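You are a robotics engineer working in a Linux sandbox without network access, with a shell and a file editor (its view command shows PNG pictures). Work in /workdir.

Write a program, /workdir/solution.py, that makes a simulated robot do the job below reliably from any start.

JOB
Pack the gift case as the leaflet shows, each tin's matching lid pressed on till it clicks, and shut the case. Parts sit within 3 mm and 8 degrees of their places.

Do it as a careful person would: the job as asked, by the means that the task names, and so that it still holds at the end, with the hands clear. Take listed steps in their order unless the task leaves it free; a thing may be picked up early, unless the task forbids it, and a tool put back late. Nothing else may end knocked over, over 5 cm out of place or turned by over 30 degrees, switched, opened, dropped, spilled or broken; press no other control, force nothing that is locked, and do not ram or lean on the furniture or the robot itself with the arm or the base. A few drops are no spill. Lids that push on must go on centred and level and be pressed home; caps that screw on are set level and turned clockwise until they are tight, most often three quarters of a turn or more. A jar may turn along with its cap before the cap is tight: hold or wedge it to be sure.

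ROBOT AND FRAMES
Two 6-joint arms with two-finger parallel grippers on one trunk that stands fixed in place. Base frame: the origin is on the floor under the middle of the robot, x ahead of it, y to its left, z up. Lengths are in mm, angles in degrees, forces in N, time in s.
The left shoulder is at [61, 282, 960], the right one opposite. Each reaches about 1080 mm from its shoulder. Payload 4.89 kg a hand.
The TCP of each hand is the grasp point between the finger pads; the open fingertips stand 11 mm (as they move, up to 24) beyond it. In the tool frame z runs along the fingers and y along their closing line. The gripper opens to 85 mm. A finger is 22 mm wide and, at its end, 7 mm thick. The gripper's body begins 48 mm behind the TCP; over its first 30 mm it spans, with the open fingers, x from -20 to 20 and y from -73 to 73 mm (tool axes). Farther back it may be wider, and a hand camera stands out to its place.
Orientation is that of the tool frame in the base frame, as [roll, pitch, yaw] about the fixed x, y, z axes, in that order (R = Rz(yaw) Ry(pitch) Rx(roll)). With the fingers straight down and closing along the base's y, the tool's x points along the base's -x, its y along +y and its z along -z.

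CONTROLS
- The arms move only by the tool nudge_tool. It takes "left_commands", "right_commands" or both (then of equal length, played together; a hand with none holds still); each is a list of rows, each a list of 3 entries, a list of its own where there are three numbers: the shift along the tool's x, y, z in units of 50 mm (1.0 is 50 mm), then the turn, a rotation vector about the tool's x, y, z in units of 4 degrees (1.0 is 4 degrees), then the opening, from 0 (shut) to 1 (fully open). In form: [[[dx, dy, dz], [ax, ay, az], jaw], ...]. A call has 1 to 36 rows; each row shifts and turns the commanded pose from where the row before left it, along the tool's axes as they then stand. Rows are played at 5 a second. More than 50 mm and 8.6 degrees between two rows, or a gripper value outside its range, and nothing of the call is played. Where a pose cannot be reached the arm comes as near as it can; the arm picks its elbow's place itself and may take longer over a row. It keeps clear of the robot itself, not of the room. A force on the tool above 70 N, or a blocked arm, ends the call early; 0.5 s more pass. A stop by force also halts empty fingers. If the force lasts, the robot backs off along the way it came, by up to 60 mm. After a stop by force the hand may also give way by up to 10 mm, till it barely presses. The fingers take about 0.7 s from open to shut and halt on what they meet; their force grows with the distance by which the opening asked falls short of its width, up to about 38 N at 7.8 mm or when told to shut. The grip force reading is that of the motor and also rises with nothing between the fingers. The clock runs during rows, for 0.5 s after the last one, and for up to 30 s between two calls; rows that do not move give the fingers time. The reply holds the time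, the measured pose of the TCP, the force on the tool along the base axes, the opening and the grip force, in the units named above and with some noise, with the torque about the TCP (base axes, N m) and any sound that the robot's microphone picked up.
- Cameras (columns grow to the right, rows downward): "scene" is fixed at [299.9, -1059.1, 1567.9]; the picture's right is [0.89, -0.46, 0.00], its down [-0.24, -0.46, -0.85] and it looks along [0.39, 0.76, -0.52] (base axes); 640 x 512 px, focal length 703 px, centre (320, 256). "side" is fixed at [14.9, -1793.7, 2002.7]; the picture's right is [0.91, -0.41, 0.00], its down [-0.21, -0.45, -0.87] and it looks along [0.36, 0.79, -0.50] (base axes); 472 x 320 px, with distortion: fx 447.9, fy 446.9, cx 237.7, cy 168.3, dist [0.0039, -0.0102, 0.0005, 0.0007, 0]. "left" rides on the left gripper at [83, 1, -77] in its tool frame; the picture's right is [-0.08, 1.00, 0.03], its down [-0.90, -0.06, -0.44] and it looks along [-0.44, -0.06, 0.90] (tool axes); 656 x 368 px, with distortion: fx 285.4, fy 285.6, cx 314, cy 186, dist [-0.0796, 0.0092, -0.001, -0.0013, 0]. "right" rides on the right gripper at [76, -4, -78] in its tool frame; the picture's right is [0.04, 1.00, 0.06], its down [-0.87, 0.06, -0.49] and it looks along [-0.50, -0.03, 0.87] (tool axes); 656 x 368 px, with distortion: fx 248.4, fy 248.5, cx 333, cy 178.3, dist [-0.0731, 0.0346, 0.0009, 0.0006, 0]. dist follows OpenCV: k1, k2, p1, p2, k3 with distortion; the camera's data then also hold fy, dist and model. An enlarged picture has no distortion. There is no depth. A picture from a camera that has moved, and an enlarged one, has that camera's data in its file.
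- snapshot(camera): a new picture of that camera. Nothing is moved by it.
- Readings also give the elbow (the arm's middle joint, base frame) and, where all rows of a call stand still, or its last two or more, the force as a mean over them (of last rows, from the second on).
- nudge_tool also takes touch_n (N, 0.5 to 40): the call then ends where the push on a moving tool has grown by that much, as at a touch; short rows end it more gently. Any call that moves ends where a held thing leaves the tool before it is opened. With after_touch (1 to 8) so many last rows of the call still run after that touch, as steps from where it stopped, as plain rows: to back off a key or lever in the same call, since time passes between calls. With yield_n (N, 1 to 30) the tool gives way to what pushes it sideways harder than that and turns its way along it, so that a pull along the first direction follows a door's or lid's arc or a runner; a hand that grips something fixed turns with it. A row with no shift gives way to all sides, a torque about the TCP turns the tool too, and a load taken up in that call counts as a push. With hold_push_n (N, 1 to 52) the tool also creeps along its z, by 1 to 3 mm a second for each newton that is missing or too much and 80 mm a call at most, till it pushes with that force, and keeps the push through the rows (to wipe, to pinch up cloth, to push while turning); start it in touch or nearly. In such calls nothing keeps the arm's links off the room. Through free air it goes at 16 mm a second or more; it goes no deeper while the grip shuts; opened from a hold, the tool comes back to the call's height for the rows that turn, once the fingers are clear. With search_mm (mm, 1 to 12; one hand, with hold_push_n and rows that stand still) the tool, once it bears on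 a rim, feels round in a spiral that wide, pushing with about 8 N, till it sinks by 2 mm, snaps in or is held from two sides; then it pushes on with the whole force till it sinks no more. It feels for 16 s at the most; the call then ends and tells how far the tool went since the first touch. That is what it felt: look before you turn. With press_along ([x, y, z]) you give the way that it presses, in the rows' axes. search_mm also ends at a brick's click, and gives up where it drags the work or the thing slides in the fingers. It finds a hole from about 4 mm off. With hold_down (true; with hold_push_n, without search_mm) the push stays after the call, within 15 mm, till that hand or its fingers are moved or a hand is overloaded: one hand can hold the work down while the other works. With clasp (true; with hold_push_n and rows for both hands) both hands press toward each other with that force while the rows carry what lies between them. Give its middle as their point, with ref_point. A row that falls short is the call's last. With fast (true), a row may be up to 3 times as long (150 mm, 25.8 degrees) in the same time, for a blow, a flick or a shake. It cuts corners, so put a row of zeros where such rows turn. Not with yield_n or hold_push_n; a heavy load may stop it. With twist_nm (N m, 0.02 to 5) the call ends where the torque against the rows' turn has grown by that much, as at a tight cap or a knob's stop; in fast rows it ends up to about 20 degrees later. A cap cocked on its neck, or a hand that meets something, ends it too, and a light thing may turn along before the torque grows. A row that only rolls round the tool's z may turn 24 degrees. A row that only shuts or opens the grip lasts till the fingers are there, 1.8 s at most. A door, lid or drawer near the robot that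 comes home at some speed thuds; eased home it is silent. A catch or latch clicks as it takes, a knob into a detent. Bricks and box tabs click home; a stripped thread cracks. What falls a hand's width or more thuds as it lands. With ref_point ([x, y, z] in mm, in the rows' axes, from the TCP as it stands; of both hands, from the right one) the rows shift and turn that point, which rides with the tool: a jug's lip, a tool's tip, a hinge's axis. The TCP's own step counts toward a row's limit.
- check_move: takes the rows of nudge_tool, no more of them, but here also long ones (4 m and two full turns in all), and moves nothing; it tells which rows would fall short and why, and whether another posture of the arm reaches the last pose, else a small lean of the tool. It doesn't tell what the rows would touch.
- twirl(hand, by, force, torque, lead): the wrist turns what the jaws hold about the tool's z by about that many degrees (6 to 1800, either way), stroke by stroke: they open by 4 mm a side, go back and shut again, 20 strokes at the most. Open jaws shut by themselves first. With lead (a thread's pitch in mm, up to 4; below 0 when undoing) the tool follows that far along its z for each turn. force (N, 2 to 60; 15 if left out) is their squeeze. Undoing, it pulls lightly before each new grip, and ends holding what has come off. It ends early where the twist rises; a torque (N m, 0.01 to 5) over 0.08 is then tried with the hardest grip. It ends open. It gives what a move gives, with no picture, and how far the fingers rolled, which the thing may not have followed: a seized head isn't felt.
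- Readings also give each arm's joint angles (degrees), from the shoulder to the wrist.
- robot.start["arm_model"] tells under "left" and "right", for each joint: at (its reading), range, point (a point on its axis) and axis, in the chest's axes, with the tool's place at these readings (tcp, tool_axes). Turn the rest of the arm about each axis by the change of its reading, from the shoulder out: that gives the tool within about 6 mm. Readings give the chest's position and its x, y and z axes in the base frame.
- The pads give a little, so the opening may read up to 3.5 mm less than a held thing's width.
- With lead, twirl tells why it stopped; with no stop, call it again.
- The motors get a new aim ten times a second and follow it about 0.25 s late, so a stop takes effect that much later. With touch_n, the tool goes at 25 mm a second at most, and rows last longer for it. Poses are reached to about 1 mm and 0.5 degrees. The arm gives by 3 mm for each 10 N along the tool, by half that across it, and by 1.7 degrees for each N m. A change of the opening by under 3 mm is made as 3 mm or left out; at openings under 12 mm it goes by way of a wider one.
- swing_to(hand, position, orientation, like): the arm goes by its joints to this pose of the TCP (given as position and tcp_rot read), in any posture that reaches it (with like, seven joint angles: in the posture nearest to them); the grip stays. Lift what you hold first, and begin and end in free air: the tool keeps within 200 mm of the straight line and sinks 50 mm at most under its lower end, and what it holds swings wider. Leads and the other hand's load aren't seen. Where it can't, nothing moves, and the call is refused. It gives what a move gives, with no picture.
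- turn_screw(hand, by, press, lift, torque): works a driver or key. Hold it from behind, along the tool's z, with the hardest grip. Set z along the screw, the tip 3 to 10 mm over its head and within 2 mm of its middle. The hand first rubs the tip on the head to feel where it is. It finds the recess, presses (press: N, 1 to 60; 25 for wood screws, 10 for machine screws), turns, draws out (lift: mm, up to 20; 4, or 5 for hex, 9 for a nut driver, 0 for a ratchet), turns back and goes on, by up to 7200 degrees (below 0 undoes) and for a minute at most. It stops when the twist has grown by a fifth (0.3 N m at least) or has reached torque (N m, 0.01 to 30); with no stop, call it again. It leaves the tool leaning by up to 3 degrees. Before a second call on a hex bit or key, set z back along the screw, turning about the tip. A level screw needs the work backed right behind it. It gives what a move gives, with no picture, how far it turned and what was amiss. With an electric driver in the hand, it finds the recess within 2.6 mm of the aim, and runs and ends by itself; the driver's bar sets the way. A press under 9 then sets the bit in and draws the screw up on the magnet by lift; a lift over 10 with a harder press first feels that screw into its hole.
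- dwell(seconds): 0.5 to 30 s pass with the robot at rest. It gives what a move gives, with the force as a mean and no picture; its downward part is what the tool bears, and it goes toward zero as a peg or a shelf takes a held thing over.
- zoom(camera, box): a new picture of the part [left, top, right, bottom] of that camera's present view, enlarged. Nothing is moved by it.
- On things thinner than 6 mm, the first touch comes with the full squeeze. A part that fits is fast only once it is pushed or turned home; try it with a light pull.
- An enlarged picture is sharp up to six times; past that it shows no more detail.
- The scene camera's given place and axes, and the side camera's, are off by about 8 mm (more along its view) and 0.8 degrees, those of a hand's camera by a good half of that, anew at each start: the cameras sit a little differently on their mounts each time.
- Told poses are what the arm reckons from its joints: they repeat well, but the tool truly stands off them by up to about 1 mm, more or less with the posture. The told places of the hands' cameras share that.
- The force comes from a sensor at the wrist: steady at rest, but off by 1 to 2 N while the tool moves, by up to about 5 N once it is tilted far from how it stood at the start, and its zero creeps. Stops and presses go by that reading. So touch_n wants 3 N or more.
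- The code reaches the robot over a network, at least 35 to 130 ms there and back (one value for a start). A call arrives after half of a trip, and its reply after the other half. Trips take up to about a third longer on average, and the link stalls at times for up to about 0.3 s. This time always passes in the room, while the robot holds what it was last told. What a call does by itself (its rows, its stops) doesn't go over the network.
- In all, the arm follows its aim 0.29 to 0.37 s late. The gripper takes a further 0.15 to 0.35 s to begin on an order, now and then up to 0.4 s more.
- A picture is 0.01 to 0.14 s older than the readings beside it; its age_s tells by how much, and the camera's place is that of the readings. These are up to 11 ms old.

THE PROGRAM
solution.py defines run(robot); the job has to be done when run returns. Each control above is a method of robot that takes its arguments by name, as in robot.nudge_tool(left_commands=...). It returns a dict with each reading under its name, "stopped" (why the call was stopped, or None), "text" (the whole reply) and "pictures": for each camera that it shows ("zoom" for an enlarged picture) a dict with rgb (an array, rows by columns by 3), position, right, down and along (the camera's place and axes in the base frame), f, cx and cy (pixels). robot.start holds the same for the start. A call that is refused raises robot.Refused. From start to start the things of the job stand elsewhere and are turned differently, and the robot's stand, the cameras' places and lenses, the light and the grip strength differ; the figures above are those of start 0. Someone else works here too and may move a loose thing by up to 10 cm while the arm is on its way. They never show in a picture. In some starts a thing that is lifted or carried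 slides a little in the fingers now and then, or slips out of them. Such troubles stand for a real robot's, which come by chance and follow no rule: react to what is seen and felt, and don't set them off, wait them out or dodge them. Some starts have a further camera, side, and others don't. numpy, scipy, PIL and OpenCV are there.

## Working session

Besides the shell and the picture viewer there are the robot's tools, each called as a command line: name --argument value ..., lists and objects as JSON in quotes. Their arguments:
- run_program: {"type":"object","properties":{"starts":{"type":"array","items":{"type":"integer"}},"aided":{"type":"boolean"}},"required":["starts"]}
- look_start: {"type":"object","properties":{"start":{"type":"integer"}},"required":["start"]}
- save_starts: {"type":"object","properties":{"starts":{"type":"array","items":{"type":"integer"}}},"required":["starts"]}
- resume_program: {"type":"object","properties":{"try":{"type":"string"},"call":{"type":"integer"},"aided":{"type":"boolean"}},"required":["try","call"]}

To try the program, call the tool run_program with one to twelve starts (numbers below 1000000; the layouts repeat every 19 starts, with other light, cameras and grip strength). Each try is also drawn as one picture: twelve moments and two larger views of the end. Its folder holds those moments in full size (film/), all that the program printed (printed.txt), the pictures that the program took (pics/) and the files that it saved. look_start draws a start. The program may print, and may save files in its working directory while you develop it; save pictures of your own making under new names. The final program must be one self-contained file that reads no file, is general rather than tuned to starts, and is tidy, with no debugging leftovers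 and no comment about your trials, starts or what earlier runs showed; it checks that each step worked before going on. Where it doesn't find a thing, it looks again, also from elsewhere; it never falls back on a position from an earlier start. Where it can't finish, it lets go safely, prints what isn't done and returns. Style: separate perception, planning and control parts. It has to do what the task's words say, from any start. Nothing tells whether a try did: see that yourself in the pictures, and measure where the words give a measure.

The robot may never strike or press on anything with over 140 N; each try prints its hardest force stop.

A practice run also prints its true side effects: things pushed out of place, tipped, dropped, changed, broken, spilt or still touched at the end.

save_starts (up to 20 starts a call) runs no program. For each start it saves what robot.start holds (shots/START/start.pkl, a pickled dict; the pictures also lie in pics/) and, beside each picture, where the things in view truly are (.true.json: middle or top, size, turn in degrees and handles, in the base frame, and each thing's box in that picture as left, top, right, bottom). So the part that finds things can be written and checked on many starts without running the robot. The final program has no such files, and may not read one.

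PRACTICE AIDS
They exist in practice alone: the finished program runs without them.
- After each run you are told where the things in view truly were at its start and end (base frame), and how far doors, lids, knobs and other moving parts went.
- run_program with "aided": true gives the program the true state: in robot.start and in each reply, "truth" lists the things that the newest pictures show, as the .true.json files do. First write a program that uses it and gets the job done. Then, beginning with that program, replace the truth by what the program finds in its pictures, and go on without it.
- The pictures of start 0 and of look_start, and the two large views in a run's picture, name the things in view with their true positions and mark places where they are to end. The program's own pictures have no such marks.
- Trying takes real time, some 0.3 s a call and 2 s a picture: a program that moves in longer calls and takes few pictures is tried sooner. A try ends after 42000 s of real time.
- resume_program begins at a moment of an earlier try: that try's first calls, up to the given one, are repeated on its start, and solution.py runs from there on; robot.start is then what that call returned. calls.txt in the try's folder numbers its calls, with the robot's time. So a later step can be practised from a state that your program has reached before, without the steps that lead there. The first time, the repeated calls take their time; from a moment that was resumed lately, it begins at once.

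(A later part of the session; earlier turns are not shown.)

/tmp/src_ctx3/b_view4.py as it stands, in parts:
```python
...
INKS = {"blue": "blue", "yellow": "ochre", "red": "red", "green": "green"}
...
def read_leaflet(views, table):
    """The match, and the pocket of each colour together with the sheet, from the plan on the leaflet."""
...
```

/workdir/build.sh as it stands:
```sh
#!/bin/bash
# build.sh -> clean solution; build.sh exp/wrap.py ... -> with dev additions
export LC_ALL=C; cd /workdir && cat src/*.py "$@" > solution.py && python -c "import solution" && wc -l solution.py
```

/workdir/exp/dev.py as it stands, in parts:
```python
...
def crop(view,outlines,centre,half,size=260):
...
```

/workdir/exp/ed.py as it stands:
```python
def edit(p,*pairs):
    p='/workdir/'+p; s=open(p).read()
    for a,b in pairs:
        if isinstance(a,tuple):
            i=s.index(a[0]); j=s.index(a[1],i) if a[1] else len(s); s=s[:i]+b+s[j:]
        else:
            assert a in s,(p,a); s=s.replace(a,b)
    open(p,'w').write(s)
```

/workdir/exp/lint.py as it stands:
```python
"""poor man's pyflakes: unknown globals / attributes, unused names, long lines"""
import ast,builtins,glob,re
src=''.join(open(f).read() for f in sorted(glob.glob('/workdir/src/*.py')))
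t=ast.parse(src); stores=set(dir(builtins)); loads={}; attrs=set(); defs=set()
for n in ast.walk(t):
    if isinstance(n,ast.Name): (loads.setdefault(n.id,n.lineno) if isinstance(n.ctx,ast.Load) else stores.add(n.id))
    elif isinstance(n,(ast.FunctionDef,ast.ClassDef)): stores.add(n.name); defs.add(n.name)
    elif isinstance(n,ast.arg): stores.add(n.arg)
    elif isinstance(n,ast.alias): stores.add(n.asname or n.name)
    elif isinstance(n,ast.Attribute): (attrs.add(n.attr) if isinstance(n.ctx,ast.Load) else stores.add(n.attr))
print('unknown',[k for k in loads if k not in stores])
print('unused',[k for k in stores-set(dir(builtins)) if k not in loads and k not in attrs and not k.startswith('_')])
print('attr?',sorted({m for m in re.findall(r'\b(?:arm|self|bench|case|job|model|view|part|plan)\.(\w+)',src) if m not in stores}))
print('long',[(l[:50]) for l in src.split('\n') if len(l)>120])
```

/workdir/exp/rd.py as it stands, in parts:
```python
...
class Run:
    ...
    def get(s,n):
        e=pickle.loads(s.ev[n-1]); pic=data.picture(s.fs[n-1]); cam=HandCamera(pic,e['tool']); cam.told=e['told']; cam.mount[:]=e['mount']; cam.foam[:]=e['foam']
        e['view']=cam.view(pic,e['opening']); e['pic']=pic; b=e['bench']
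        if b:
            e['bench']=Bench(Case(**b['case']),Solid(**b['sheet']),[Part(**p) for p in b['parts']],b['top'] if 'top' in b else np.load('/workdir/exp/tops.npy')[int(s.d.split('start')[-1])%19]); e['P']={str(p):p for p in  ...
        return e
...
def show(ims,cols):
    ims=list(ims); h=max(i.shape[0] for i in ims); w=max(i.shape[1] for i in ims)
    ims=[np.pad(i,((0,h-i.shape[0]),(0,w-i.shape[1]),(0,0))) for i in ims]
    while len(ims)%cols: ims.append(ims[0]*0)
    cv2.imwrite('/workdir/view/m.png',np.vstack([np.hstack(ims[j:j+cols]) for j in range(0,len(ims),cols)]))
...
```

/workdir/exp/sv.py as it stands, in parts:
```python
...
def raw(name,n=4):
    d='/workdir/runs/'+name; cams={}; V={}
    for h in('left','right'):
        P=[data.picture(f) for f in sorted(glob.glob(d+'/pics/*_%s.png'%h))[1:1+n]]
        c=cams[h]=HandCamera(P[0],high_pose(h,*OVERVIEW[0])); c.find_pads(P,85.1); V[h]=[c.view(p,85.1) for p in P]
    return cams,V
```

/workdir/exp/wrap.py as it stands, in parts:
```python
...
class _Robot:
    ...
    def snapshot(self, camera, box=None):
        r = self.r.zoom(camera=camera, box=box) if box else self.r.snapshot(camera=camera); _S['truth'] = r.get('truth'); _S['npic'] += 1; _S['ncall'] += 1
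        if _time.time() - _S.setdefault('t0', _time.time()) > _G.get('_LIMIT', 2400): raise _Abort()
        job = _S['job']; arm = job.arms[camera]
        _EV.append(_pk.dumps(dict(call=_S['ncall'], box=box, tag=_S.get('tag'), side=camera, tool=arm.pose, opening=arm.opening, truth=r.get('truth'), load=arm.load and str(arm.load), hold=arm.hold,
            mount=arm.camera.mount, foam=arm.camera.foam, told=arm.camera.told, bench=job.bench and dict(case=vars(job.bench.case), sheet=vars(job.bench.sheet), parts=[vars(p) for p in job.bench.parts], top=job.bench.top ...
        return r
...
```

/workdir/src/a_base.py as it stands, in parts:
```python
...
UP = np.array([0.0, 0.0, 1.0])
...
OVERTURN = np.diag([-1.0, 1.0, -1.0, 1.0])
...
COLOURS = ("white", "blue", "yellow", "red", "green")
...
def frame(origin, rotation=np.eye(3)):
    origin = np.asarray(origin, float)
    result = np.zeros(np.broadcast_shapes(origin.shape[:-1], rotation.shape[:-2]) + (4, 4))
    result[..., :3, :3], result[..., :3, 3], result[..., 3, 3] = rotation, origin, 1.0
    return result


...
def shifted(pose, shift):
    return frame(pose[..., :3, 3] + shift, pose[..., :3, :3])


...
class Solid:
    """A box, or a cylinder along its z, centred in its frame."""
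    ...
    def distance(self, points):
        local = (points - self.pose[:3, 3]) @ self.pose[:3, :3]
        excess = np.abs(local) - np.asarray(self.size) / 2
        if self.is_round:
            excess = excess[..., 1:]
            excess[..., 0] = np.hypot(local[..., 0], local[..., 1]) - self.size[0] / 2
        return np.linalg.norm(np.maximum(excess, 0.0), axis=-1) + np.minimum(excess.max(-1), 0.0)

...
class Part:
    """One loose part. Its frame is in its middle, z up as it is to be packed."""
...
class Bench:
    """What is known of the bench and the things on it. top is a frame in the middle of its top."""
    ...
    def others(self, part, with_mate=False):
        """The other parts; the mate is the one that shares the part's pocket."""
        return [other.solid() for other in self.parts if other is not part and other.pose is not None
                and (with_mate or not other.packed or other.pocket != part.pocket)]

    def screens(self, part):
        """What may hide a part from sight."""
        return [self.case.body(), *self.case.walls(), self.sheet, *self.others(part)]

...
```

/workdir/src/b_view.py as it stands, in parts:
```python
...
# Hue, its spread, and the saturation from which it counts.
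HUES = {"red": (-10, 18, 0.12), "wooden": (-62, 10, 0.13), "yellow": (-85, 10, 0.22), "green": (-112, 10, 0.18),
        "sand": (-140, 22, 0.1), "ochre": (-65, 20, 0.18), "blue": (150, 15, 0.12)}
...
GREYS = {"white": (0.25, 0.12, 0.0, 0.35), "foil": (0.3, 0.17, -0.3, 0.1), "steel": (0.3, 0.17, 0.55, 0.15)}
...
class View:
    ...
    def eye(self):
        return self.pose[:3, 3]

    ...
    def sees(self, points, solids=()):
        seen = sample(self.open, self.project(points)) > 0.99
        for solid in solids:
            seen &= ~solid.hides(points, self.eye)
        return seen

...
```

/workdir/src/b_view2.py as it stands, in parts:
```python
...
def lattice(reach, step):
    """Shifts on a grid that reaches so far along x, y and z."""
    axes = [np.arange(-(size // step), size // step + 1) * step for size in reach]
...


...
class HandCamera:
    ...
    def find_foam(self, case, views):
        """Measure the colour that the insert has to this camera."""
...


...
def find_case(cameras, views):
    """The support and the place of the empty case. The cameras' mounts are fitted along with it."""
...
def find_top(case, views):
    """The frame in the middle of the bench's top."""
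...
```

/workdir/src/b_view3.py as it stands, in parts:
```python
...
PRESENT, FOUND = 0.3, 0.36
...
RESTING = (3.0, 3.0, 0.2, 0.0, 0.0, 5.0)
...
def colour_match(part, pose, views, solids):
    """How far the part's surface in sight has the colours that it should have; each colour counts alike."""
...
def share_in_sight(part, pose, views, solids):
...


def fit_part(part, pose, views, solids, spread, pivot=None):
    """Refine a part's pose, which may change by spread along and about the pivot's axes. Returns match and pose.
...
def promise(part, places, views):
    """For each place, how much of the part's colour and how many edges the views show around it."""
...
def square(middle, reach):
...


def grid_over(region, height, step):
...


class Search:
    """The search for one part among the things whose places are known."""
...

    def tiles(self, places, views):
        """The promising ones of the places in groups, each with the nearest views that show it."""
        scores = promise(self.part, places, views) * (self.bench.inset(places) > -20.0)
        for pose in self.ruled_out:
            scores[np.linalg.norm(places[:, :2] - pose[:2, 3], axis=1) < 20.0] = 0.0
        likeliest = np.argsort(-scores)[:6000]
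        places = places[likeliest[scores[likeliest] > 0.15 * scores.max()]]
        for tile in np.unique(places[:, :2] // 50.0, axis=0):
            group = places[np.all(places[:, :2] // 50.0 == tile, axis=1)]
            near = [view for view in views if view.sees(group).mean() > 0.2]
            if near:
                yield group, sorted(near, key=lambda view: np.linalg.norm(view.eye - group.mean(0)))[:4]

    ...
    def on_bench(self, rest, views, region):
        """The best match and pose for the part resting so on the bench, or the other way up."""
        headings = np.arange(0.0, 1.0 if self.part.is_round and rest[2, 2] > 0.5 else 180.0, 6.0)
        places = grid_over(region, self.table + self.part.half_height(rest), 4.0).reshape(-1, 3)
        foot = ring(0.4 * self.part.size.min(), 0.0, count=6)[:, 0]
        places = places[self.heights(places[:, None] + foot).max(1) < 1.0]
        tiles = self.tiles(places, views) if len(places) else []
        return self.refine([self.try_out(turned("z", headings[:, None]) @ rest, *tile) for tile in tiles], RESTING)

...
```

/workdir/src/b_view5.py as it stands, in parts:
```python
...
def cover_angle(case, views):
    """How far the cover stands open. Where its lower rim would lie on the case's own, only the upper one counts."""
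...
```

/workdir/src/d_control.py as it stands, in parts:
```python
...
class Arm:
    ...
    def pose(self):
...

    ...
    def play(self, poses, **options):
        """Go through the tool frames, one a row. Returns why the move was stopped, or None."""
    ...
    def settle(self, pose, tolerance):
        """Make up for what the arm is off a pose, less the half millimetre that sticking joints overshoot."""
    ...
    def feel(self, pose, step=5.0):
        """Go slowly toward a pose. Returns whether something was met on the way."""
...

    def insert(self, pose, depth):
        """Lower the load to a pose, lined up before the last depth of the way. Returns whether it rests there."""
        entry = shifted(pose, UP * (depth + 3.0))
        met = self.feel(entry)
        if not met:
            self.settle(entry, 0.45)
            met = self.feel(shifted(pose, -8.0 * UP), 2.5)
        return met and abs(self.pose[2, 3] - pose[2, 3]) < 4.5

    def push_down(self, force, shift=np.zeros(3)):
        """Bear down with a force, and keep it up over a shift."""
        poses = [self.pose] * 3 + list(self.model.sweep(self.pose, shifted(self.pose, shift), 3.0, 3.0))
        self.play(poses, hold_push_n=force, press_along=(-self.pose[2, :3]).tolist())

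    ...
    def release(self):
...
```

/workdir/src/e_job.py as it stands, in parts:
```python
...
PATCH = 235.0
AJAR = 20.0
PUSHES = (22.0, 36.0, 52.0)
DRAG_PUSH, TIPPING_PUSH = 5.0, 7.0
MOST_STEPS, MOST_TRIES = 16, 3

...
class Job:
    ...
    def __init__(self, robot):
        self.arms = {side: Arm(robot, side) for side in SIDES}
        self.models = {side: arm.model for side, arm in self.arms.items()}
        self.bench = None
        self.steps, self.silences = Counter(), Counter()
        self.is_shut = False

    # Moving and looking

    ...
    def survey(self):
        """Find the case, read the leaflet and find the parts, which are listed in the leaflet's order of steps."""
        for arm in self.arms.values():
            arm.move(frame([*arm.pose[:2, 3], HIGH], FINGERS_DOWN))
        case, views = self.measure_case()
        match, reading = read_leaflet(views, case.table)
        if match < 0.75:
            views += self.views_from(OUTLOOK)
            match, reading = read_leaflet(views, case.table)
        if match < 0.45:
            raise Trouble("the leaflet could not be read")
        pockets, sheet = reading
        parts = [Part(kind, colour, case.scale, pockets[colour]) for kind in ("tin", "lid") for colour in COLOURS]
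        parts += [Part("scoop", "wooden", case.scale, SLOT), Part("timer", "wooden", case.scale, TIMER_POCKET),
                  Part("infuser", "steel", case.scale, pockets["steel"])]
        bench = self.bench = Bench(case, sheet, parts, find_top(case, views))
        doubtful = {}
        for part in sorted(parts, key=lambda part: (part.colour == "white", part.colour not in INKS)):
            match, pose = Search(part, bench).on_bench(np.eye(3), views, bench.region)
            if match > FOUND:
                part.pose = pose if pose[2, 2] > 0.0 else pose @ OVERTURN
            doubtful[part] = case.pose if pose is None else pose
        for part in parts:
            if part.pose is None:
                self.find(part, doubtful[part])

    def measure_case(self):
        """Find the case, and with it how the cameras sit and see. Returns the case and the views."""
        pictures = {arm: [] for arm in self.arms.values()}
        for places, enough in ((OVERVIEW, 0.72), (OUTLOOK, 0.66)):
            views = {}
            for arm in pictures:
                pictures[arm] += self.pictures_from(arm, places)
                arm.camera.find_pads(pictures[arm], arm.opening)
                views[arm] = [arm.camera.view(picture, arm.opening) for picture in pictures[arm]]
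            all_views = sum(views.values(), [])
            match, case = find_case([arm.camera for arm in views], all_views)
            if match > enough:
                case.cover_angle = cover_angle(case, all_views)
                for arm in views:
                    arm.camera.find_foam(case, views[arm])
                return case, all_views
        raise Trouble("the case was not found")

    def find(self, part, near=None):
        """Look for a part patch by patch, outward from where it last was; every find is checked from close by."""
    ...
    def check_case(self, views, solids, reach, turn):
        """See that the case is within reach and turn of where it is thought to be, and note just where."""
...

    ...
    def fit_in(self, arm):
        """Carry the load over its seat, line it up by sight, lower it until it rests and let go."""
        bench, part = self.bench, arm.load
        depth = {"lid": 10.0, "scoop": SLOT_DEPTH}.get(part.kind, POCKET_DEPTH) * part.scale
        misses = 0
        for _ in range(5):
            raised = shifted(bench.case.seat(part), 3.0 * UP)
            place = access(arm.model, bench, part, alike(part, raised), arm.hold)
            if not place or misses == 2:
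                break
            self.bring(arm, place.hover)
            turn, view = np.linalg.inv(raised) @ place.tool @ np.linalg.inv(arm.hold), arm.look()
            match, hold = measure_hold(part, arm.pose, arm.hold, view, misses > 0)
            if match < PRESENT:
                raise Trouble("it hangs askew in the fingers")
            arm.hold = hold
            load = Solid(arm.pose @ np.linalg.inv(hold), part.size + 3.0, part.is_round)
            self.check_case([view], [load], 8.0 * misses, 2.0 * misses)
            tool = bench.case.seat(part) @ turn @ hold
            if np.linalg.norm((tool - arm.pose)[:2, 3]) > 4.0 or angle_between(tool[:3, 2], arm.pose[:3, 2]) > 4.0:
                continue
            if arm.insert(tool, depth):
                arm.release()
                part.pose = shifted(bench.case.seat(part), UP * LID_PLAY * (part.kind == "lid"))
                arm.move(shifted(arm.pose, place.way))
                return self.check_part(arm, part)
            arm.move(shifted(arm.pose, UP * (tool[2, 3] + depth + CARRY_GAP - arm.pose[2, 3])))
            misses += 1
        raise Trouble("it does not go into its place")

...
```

```bash
cd /workdir/exp && export OMP_NUM_THREADS=1 OPENBLAS_NUM_THREADS=1; grep -c "colour cast" ../src/d_control.py; python - <<'E'
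from ed import edit
edit('src/d_control.py',(('    def insert','    def push_down'),'''    def insert(self, pose, depth):
        """Lower the load toward a pose until it rests, lined up before the last depth of the way."""
        entry = shifted(pose, UP * (depth + 3.0))
        if not self.feel(entry):
            self.settle(entry, 0.45)
            self.feel(shifted(pose, -8.0 * UP), 2.5)

    def feel_round(self):
        """With the load on a rim, search for the hollow under a light push."""
        self.play([self.pose] * 2, hold_push_n=8.0, search_mm=3.0, press_along=(-self.pose[2, :3]).tolist())

'''))
edit('src/e_job.py',
('''            self.check_case([view], [load], 8.0 * misses, 2.0 * misses)
''','''            self.check_case([view], [load], 8.0 * self.is_shoved, 2.0 * self.is_shoved)
'''),
('''            if arm.insert(tool, depth):
                arm.release()
''','''            arm.insert(tool, depth)
            self.is_shoved = arm.pose[2, 3] > tool[2, 3] + SEATED
            if self.is_shoved and arm.pose[2, 3] < tool[2, 3] + depth + 2.5:
                arm.feel_round()
            if abs(arm.pose[2, 3] - tool[2, 3]) < SEATED:
                arm.release()
'''),
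('''        self.is_shut = False

''','''        self.is_shoved = self.is_shut = False

'''),
('''AJAR = 20.0
''','''AJAR = 20.0
# How far from its expected height a lowered part may come to rest.
SEATED = 4.5
'''))
edit('src/b_view.py',('"wooden": (-62, 10, 0.13)','"wooden": (-57, 14, 0.12)'))
E
cat t17.py; cat sv.py; grep -n "search_mm\|hold_push\|def zoom\|def snapshot\|look_closely" mock.py
```

```text
1
"""survey regression: true and best false match for each part"""
from t4 import *
import t9
from collections import defaultdict
M=defaultdict(list); C=[]
for i in map(int,sys.argv[1:]):
    L,T,cams=setup(i); V=[l['view'] for l in L if l['tag']=='survey']; W,_=t9.world(i)
    case=find_case(V); s=calibrate(case,list(cams.values()),V)
    C.append(np.r_[case.pose[:3,3]-W.case.pose[:3,3],100*(case.scale/W.case.scale-1),s])
    for h,c in cams.items(): c.find_foam(case,[l['view'] for l in L if l['tag']=='survey' and l['side']==h])
    parts=[replace(p,pose=None,scale=case.scale) for p in W.parts]; b=Bench(case,W.sheet,parts,find_top(case,V)); tp={str(p):p.pose for p in W.parts}
    for p in sorted(parts,key=lambda p:(p.colour=='white',p.colour not in INKS)):
        S=Search(p,b); m,pose=S.on_bench(np.eye(3),V,b.region); S.ruled_out=[shifted(tp[str(p)],d) for d in lattice((15,15,0),15.)]; f=S.on_bench(np.eye(3),V,b.region)[0]
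        p.pose=pose; d=apart(pose,tp[str(p)]); M[str(p) if p.colour not in INKS else p.kind].append((m,f,m-f,d))
        if d>4: print('WRONG',i,p,m,d)
print('case',np.mean(C,0),np.abs(C).max(0),np.min(C,0)[-1])
for k,v in M.items(): v=np.array(v); print('%-14s true %.2f..%.2f false %.2f..%.2f margin %.2f err %.1f..%.1f'%(k,v[:,0].min(),v[:,0].mean(),v[:,1].mean(),v[:,1].max(),v[:,2].min(),v[:,3].mean(),v[:,3].max()))
"""survey picture sets"""
from rd import *
import t4,os
def sets(pats):
    for p in pats:
        if p.isdigit() and len(p)<3:
            L,T,cams=t4.setup(int(p)); yield p,cams,{h:[l['view'] for l in L if l['tag']=='survey' and l['side']==h] for h in cams}
            continue
        for d in sorted(glob.glob('/workdir/runs/'+p+'*')):
            r=Run(os.path.basename(d)); E=[pickle.loads(e) for e in r.ev[:8]]; cams={}; V={}
            for h in('left','right'):
                es=[(e,data.picture(f)) for e,f in zip(E,r.fs) if e['side']==h]
                c=cams[h]=HandCamera(es[0][1],es[0][0]['tool']); c.find_pads([p for _,p in es],es[0][0]['opening']); V[h]=[c.view(p,e['opening']) for e,p in es]
            yield d.split('start')[-1],cams,V
def raw(name,n=4):
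    d='/workdir/runs/'+name; cams={}; V={}
    for h in('left','right'):
        P=[data.picture(f) for f in sorted(glob.glob(d+'/pics/*_%s.png'%h))[1:1+n]]
        c=cams[h]=HandCamera(P[0],high_pose(h,*OVERVIEW[0])); c.find_pads(P,85.1); V[h]=[c.view(p,85.1) for p in P]
    return cams,V
32:    def snapshot(s,camera): return {'pictures':{camera:None}}
33:    def nudge_tool(s,touch_n=None,hold_push_n=None,press_along=None,**k):
63:            if hold_push_n:
67:                        if hold_push_n>20 and p.kind=='lid': heard='snap'; s.snapped.add(p)
86:    Job.survey=survey; Arm.look=Arm.look_closely=lambda a,*k:type('V',(),dict(sees=lambda *a:np.ones(1)))
```

```bash
cd /workdir/exp && export OMP_NUM_THREADS=1 OPENBLAS_NUM_THREADS=1; cat > t34.py <<'E'
"""survey regression on logged runs: best and second-best match for each part"""
from sv import *
for name in sys.argv[1:]:
    t=time.time(); cams,V=raw(name); A=sum(V.values(),[]); s,case=find_case(list(cams.values()),A); case.cover_angle=cover_angle(case,A)
    for h in cams: cams[h].find_foam(case,V[h])
    lm,rd=read_leaflet(A,case.table); sheet=rd[1] if rd else Solid(frame([3000,0,0]),np.ones(3))
    parts=[Part(k,c,case.scale,(i,0)) for k in('tin','lid') for i,c in enumerate(COLOURS)]+[Part('scoop','wooden',case.scale),Part('timer','wooden',case.scale),Part('infuser','steel',case.scale)]
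    b=Bench(case,sheet,parts,find_top(case,A)); out=[]; t1=time.time()-t
    for p in sorted(parts,key=lambda p:(p.colour=='white',p.colour not in INKS)):
        S=Search(p,b); t=time.time(); m,pose=S.on_bench(np.eye(3),A,b.region); t1+=time.time()-t; f=0
        if m<0.55 or p.colour not in INKS: S.ruled_out=[shifted(pose,d) for d in lattice((15+45*(p.kind=='scoop'),)*2+(0,),15.)]; f=S.on_bench(np.eye(3),A,b.region)[0]; out.append('%s%s %2.0f/%2.0f'%(p.colour[0],p.kind[:3],100*m,100*f))
        p.pose=pose
    print(name[-2:],'case %.2f cov %.0f leaf %.2f'%(s,case.cover_angle,lm),*out,'%.0fs'%t1,flush=True)
E
(timeout 570 python t34.py 020_start3{4,5,6,7,8,9} > /tmp/a.txt 2>&1 & timeout 570 python t34.py 020_start4{0,1,2,3,4} 020_start52 > /tmp/b.txt 2>&1; wait); cat /tmp/a.txt /tmp/b.txt
```

```text
34 case 0.85 cov 110 leaf 0.99 ytin 51/23 gtin 52/20 wsco 50/12 wtim 44/ 0 sinf 56/15 wtin 60/25 wlid 68/21 45s
35 case 0.84 cov 110 leaf 1.00 ytin 53/16 wsco 48/25 wtim 56/ 2 sinf 57/23 wtin 50/27 wlid 62/32 48s
36 case 0.88 cov 110 leaf 0.94 gtin 55/24 wsco 45/16 wtim 53/ 3 sinf 62/25 wtin 63/29 wlid 65/17 44s
37 case 0.89 cov 110 leaf 0.87 gtin 54/25 wsco 49/16 wtim 53/ 0 sinf 54/20 wtin 60/27 wlid 67/33 46s
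38 case 0.87 cov 110 leaf 0.93 gtin 55/21 wsco 50/12 wtim 54/ 0 sinf 64/23 wtin 54/16 wlid 58/34 44s
39 case 0.84 cov 110 leaf 0.97 ytin 54/19 wsco 47/ 1 wtim 56/ 5 sinf 56/15 wtin 63/25 wlid 65/25 43s
40 case 0.80 cov 110 leaf 0.98 ytin 55/15 rtin 55/21 gtin 52/24 wsco 40/17 wtim 48/ 0 sinf 61/34 wtin 27/38 wlid 63/37 47s
41 case 0.86 cov 110 leaf 0.98 wsco 49/18 wtim 51/ 0 sinf 56/23 wtin 64/21 wlid 63/21 46s
42 case 0.85 cov 110 leaf 0.98 wsco 47/19 wtim 55/ 8 sinf 54/22 wtin 63/26 wlid 66/30 45s
43 case 0.84 cov 110 leaf 0.30 ytin 53/21 glid 47/ 0 wsco 48/34 wtim 49/19 sinf 61/21 wtin 56/28 wlid 67/27 49s
44 case 0.86 cov 110 leaf 0.89 ytin 54/21 wsco 56/15 wtim 52/10 sinf 57/19 wtin 57/18 wlid 66/24 44s
52 case 0.89 cov 110 leaf 0.06 wsco 52/19 wtim 51/15 sinf 50/26 wtin 66/27 wlid 68/29 40s
```

```bash
cd /workdir/exp && export OMP_NUM_THREADS=1 OPENBLAS_NUM_THREADS=1; ./lg 020_start40 'leaflet' 24; ls ../runs/020_start43/pics/*.png | wc -l;  ls ../runs/020_start52/pics/*.png | wc -l; cat > t35.py <<'E'
from sv import *
cams,V=raw('020_start40'); A=sum(V.values(),[]); s,case=find_case(list(cams.values()),A)
for h in cams: cams[h].find_foam(case,V[h])
r=Run('020_start40'); n=[i for i in range(9,30) if all(p.pose is not None for p in r.get(i)['bench'].parts)][0]; e=r.get(n); b=e['bench']; p=e['P']['white tin']; ims=[]
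S=b.screens(p)
for v in A:
    if v.sees(p.pose[None,:3,3])[0]:
        m,q=fit_part(p,p.pose,[v],S,RESTING); print('%.2f col %.2f sight %.2f'%(m,colour_match(p,q,[v],S),share_in_sight(p,q,[v],S)),q[:3,3],promise(p,p.pose[None,:3,3],[v])); ims.append(crop(v,[],q[:3,3],50))
print(promise(p,p.pose[None,:3,3],A), np.sort(promise(p,grid_over(b.region,p.pose[2,3],4.).reshape(-1,3),A))[[-1,-1000,-6000,-12000]])
show(ims,4)
E
python t35.py
```

```text
20/8 leaflet 0.98
20/8 on_bench blue tin 0.57 [997.1 308.5 755.4] [0. 0. 1.]
20/8 on_bench yellow tin 0.55 [634.2 412.9 755.2] [0. 0. 1.]
20/8 on_bench red tin 0.55 [848. 223.7 755.3] [0. 0. 1.]
20/8 on_bench green tin 0.52 [812.4 452.7 755.2] [0. 0. 1.]
20/8 on_bench blue lid 0.72 [ 780.5 -135.9 739.3] [0. 0. 1.]
20/8 on_bench yellow lid 0.73 [ 907.6 -250.7 739.2] [0. 0. 1.]
20/8 on_bench red lid 0.67 [ 825.4 -437.1 739.2] [0. 0. 1.]
20/8 on_bench green lid 0.75 [ 732.9 -304.2 739.2] [0. 0. 1.]
20/8 on_bench wooden scoop 0.40 [864.9 -87.8 742. ] [0. 0. 1.]
20/8 on_bench wooden timer 0.45 [738.2 292. 756.9] [0. 0. 1.]
20/8 on_bench steel infuser 0.61 [641.1 233. 754.4] [0. 0. 1.]
20/8 on_bench white tin 0.38 [945.8 173.9 755.3] [ 0. 0. -1.]
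20/8 on_bench white lid 0.63 [674.1 -67.8 739.3] [0. 0. 1.]
20/8 TAKE white tin left [945.8 173.9 755.3] [ 90. -55. 0.] way [ 4.2 41.6 59.7] to [783.5 93.7 786.3] cost 147
24/9 seen is_there white tin 0.41 [-1.7 1.2 -0. ] [0. 0. 0.]
27/10 seen is_there white tin 0.48 [ 0.7 -0.1 0. ] [0. 0. 0.]
30/11 hold white tin 0.39 [ 0.1 -0.2 -0.1] [0. 0.1 0. ]
30/11 case 0.73 [ 0.4 0.8 -0.1] 0.01
36/12 seen is_there white tin 0.43 [ 0.2 -0.6 -0. ] [ 0. 0. -0.1]
36/12 TAKE blue tin left [997.1 308.5 755.4] [139.9 -10. 0. ] way [ 0. 0. 59.6] to [783. 139.4 788.1] cost 35
39/13 seen is_there blue tin 0.67 [-1. -0.3 -0. ] [ 0. 0. -0.]
41/14 seen is_there blue tin 0.67 [ 0.2 -0. -0. ] [0. 0. 0.]
45/15 hold blue tin 0.62 [-0. -0.1 0.6] [-0. 0.4 -0. ]
18
18
0.49 col 0.89 sight 1.00 [945.81 172.95 755.33] [0.42]
0.42 col 0.68 sight 1.00 [945.27 175.04 755.33] [0.33]
0.33 col 0.56 sight 0.96 [946.23 174.8  755.33] [0.27]
0.18 col 0.68 sight 0.67 [947.01 176.54 755.33] [0.27]
0.25 col 0.70 sight 0.70 [945.27 174.81 755.33] [0.26]
[0.42] [0.64 0.55 0.46 0.41]
```

View /workdir/view/m.png

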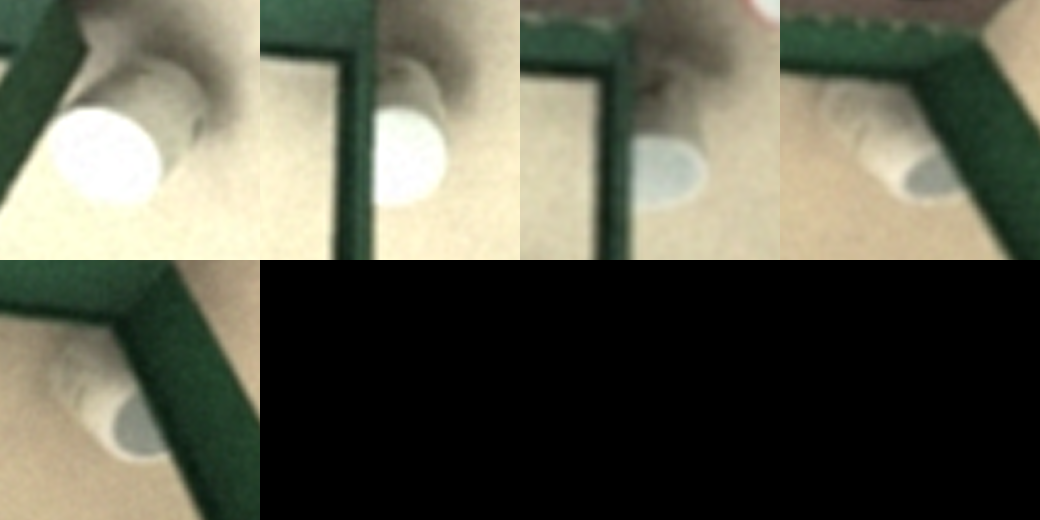

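```bash
cd /workdir/exp && export OMP_NUM_THREADS=1 OPENBLAS_NUM_THREADS=1; python - <<'E'
from ed import edit
edit('src/b_view3.py',
('def tiles(self, places, views):','def tiles(self, places, views, most=6000):'),
('np.argsort(-scores)[:6000]','np.argsort(-scores)[:most]'),
('tiles = self.tiles(places, views) if len(places) else []','tiles = self.tiles(places, views, 180000 // len(headings)) if len(places) else []'))
E
sed -i 's/cams,V=raw(name);/cams,V=raw(name,7 if name[-2:] in("43","52") else 4);/' t34.py; ls ../runs/020_start43/pics/*.png | xargs -n1 basename | tr '\n' ' '
(timeout 570 python t34.py 020_start40 020_start35 > /tmp/a.txt 2>&1 & timeout 570 python t34.py 020_start43 020_start52 > /tmp/b.txt 2>&1; wait); cat /tmp/a.txt /tmp/b.txt; cd ..; sed -i 's/hold_push_n=None,press_along=None,/hold_push_n=None,press_along=None,search_mm=None,/' exp/mock.py; ./build.sh exp/wrap.py; exp/mk 0 3 5
```

```text
000_left.png 000_right.png 000_scene.png 000_side.png 006_left.png 009_left.png 011_left.png 014_left.png 018_right.png 020_right.png 023_right.png 025_right.png 029_left.png 032_left.png 034_left.png 038_right.png 041_right.png 043_right.png 40 case 0.80 cov 110 leaf 0.98 ytin 55/15 rtin 55/21 gtin 52/24 wsco 40/17 wtim 48/ 0 sinf 61/34 wtin 38/25 wlid 63/37 62s
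35 case 0.84 cov 110 leaf 1.00 ytin 53/16 wsco 48/25 wtim 56/ 2 sinf 57/41 wtin 50/27 wlid 62/32 60s
43 case 0.85 cov 110 leaf 0.99 ytin 53/17 ylid 49/ 6 glid 47/ 0 wsco 50/ 8 wtim 49/13 sinf 61/48 wtin 55/28 wlid 67/30 80s
52 case 0.87 cov 110 leaf 0.98 wsco 50/26 wtim 52/21 sinf 52/25 wtin 69/32 wlid 69/18 73s
2175 solution.py
3 ok 180 1596 33s
5 ok 185 1738 37s
```

```bash
cd /workdir/exp && export OMP_NUM_THREADS=1 OPENBLAS_NUM_THREADS=1; python - <<'E'
from ed import edit
edit('src/e_job.py',
(('        bench = self.bench = Bench(case, sheet','    def measure_case'),'''        self.bench = Bench(case, sheet, parts, find_top(case, views))
        guesses = find_standing([part for part in parts if part.colour in HUES], self.bench, views)
        guesses |= find_standing([part for part in parts if part.colour in GREYS], self.bench, views)
        for part in parts:
            if part.pose is None:
                self.find(part, guesses[part])

'''))
s=open('/workdir/src/b_view3.py').read().rstrip('\n')
s+='''


def find_standing(parts, bench, views):
    """Place those of the parts that clearly stand on the bench. Returns the best guesses for all of them.

    Where two are found in one place, the better match keeps it.
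    """
    def search(part):
        return Search(part, bench).on_bench(np.eye(3), views, bench.region)

    hits, guesses = {part: search(part) for part in parts}, {}
    for part in sorted(parts, key=lambda part: -hits[part][0]):
        match, pose = hits[part]
        if match and any(other.distance(pose[:3, 3]) < 10.0 for other in bench.others(part)):
            match, pose = search(part)
        if match > FOUND:
            part.pose = pose if pose[2, 2] > 0.0 else pose @ OVERTURN
        guesses[part] = pose
    return guesses


'''
open('/workdir/src/b_view3.py','w').write(s)
E
python --version
cat > t36.py <<'E'
"""greys: cross matches"""
from sv import *
for name in sys.argv[1:]:
    t=time.time(); cams,V=raw(name,7 if name[-2:] in("43","52") else 4); A=sum(V.values(),[]); s,case=find_case(list(cams.values()),A); case.cover_angle=cover_angle(case,A)
    for h in cams: cams[h].find_foam(case,V[h])
    lm,rd=read_leaflet(A,case.table); sheet=rd[1] if rd else Solid(frame([3000,0,0]),np.ones(3))
    parts=[Part(k,c,case.scale,(i,0)) for k in('tin','lid') for i,c in enumerate(COLOURS)]+[Part('scoop','wooden',case.scale),Part('timer','wooden',case.scale),Part('infuser','steel',case.scale)]
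    b=Bench(case,sheet,parts,find_top(case,A)); G=[p for p in parts if p.colour in GREYS]
    find_standing([p for p in parts if p.colour in HUES],b,A); g=find_standing(G,b,A); t=time.time()-t; miss=[str(p) for p in parts if p.pose is None]
    for p in G: p.pose=None
    print(name[-2:],'%.2f %.2f'%(s,lm),*['%s %s'%(p.kind,[round(100*Search(p,b).on_bench(np.eye(3),A,square(g[q][:3,3],12))[0]) for q in G]) for p in G],miss,'%.0fs'%t,flush=True)
E
(timeout 575 python t36.py 020_start{40,35,34,36,37,38,39} > /tmp/a.txt 2>&1 & timeout 575 python t36.py 020_start{43,52,41,42,44} 019_start{33,26} > /tmp/b.txt 2>&1; wait); cat /tmp/a.txt /tmp/b.txt
```

```text
Python 3.13.15
40 0.80 0.98 tin [38, 23, 38] lid [11, 63, 23] infuser [34, 26, 61] [] 62s
35 0.84 1.00 tin [50, 27, 44] lid [23, 62, 25] infuser [41, 28, 57] [] 61s
34 0.85 0.99 tin [60, 25, 39] lid [27, 68, 16] infuser [48, 25, 56] [] 59s
36 0.88 0.94 tin [62, 29, 37] lid [32, 65, 23] infuser [51, 31, 60] [] 60s
37 0.89 0.87 tin [60, 27, 41] lid [28, 67, 18] infuser [48, 27, 54] [] 65s
38 0.87 0.93 tin [54, 18, 49] lid [26, 58, 24] infuser [48, 18, 64] [] 58s
39 0.84 0.97 tin [63, 25, 45] lid [33, 65, 26] infuser [53, 29, 56] [] 62s
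43 0.85 0.99 tin [57, 23, 37] lid [23, 64, 26] infuser [48, 25, 61] [] 76s
52 0.87 0.98 tin [69, 23, 38] lid [36, 68, 29] infuser [58, 23, 52] [] 74s
41 0.86 0.98 tin [64, 21, 44] lid [30, 63, 20] infuser [50, 21, 56] [] 64s
42 0.85 0.98 tin [63, 26, 42] lid [25, 66, 25] infuser [49, 26, 54] [] 59s
44 0.86 0.89 tin [57, 18, 42] lid [20, 66, 21] infuser [45, 19, 57] [] 61s
33 0.87 0.94 tin [58, 18, 31] lid [29, 62, 30] infuser [45, 19, 54] [] 61s
26 0.85 0.94 tin [60, 18, 33] lid [30, 64, 21] infuser [47, 20, 57] [] 66s
```

```bash
cd /workdir && export OMP_NUM_THREADS=1 OPENBLAS_NUM_THREADS=1; ./build.sh && python exp/lint.py | head -3; exp/mk 0 7 8; sed -i "s/'_LIMIT', 2400/'_LIMIT', 3600/" exp/wrap.py; ./build.sh exp/wrap.py
```

```text
2130 solution.py
unknown ['trouble']
unused ['run']
attr? []
7 ok 173 1482 28s
8 ok 173 1547 38s
2190 solution.py
```

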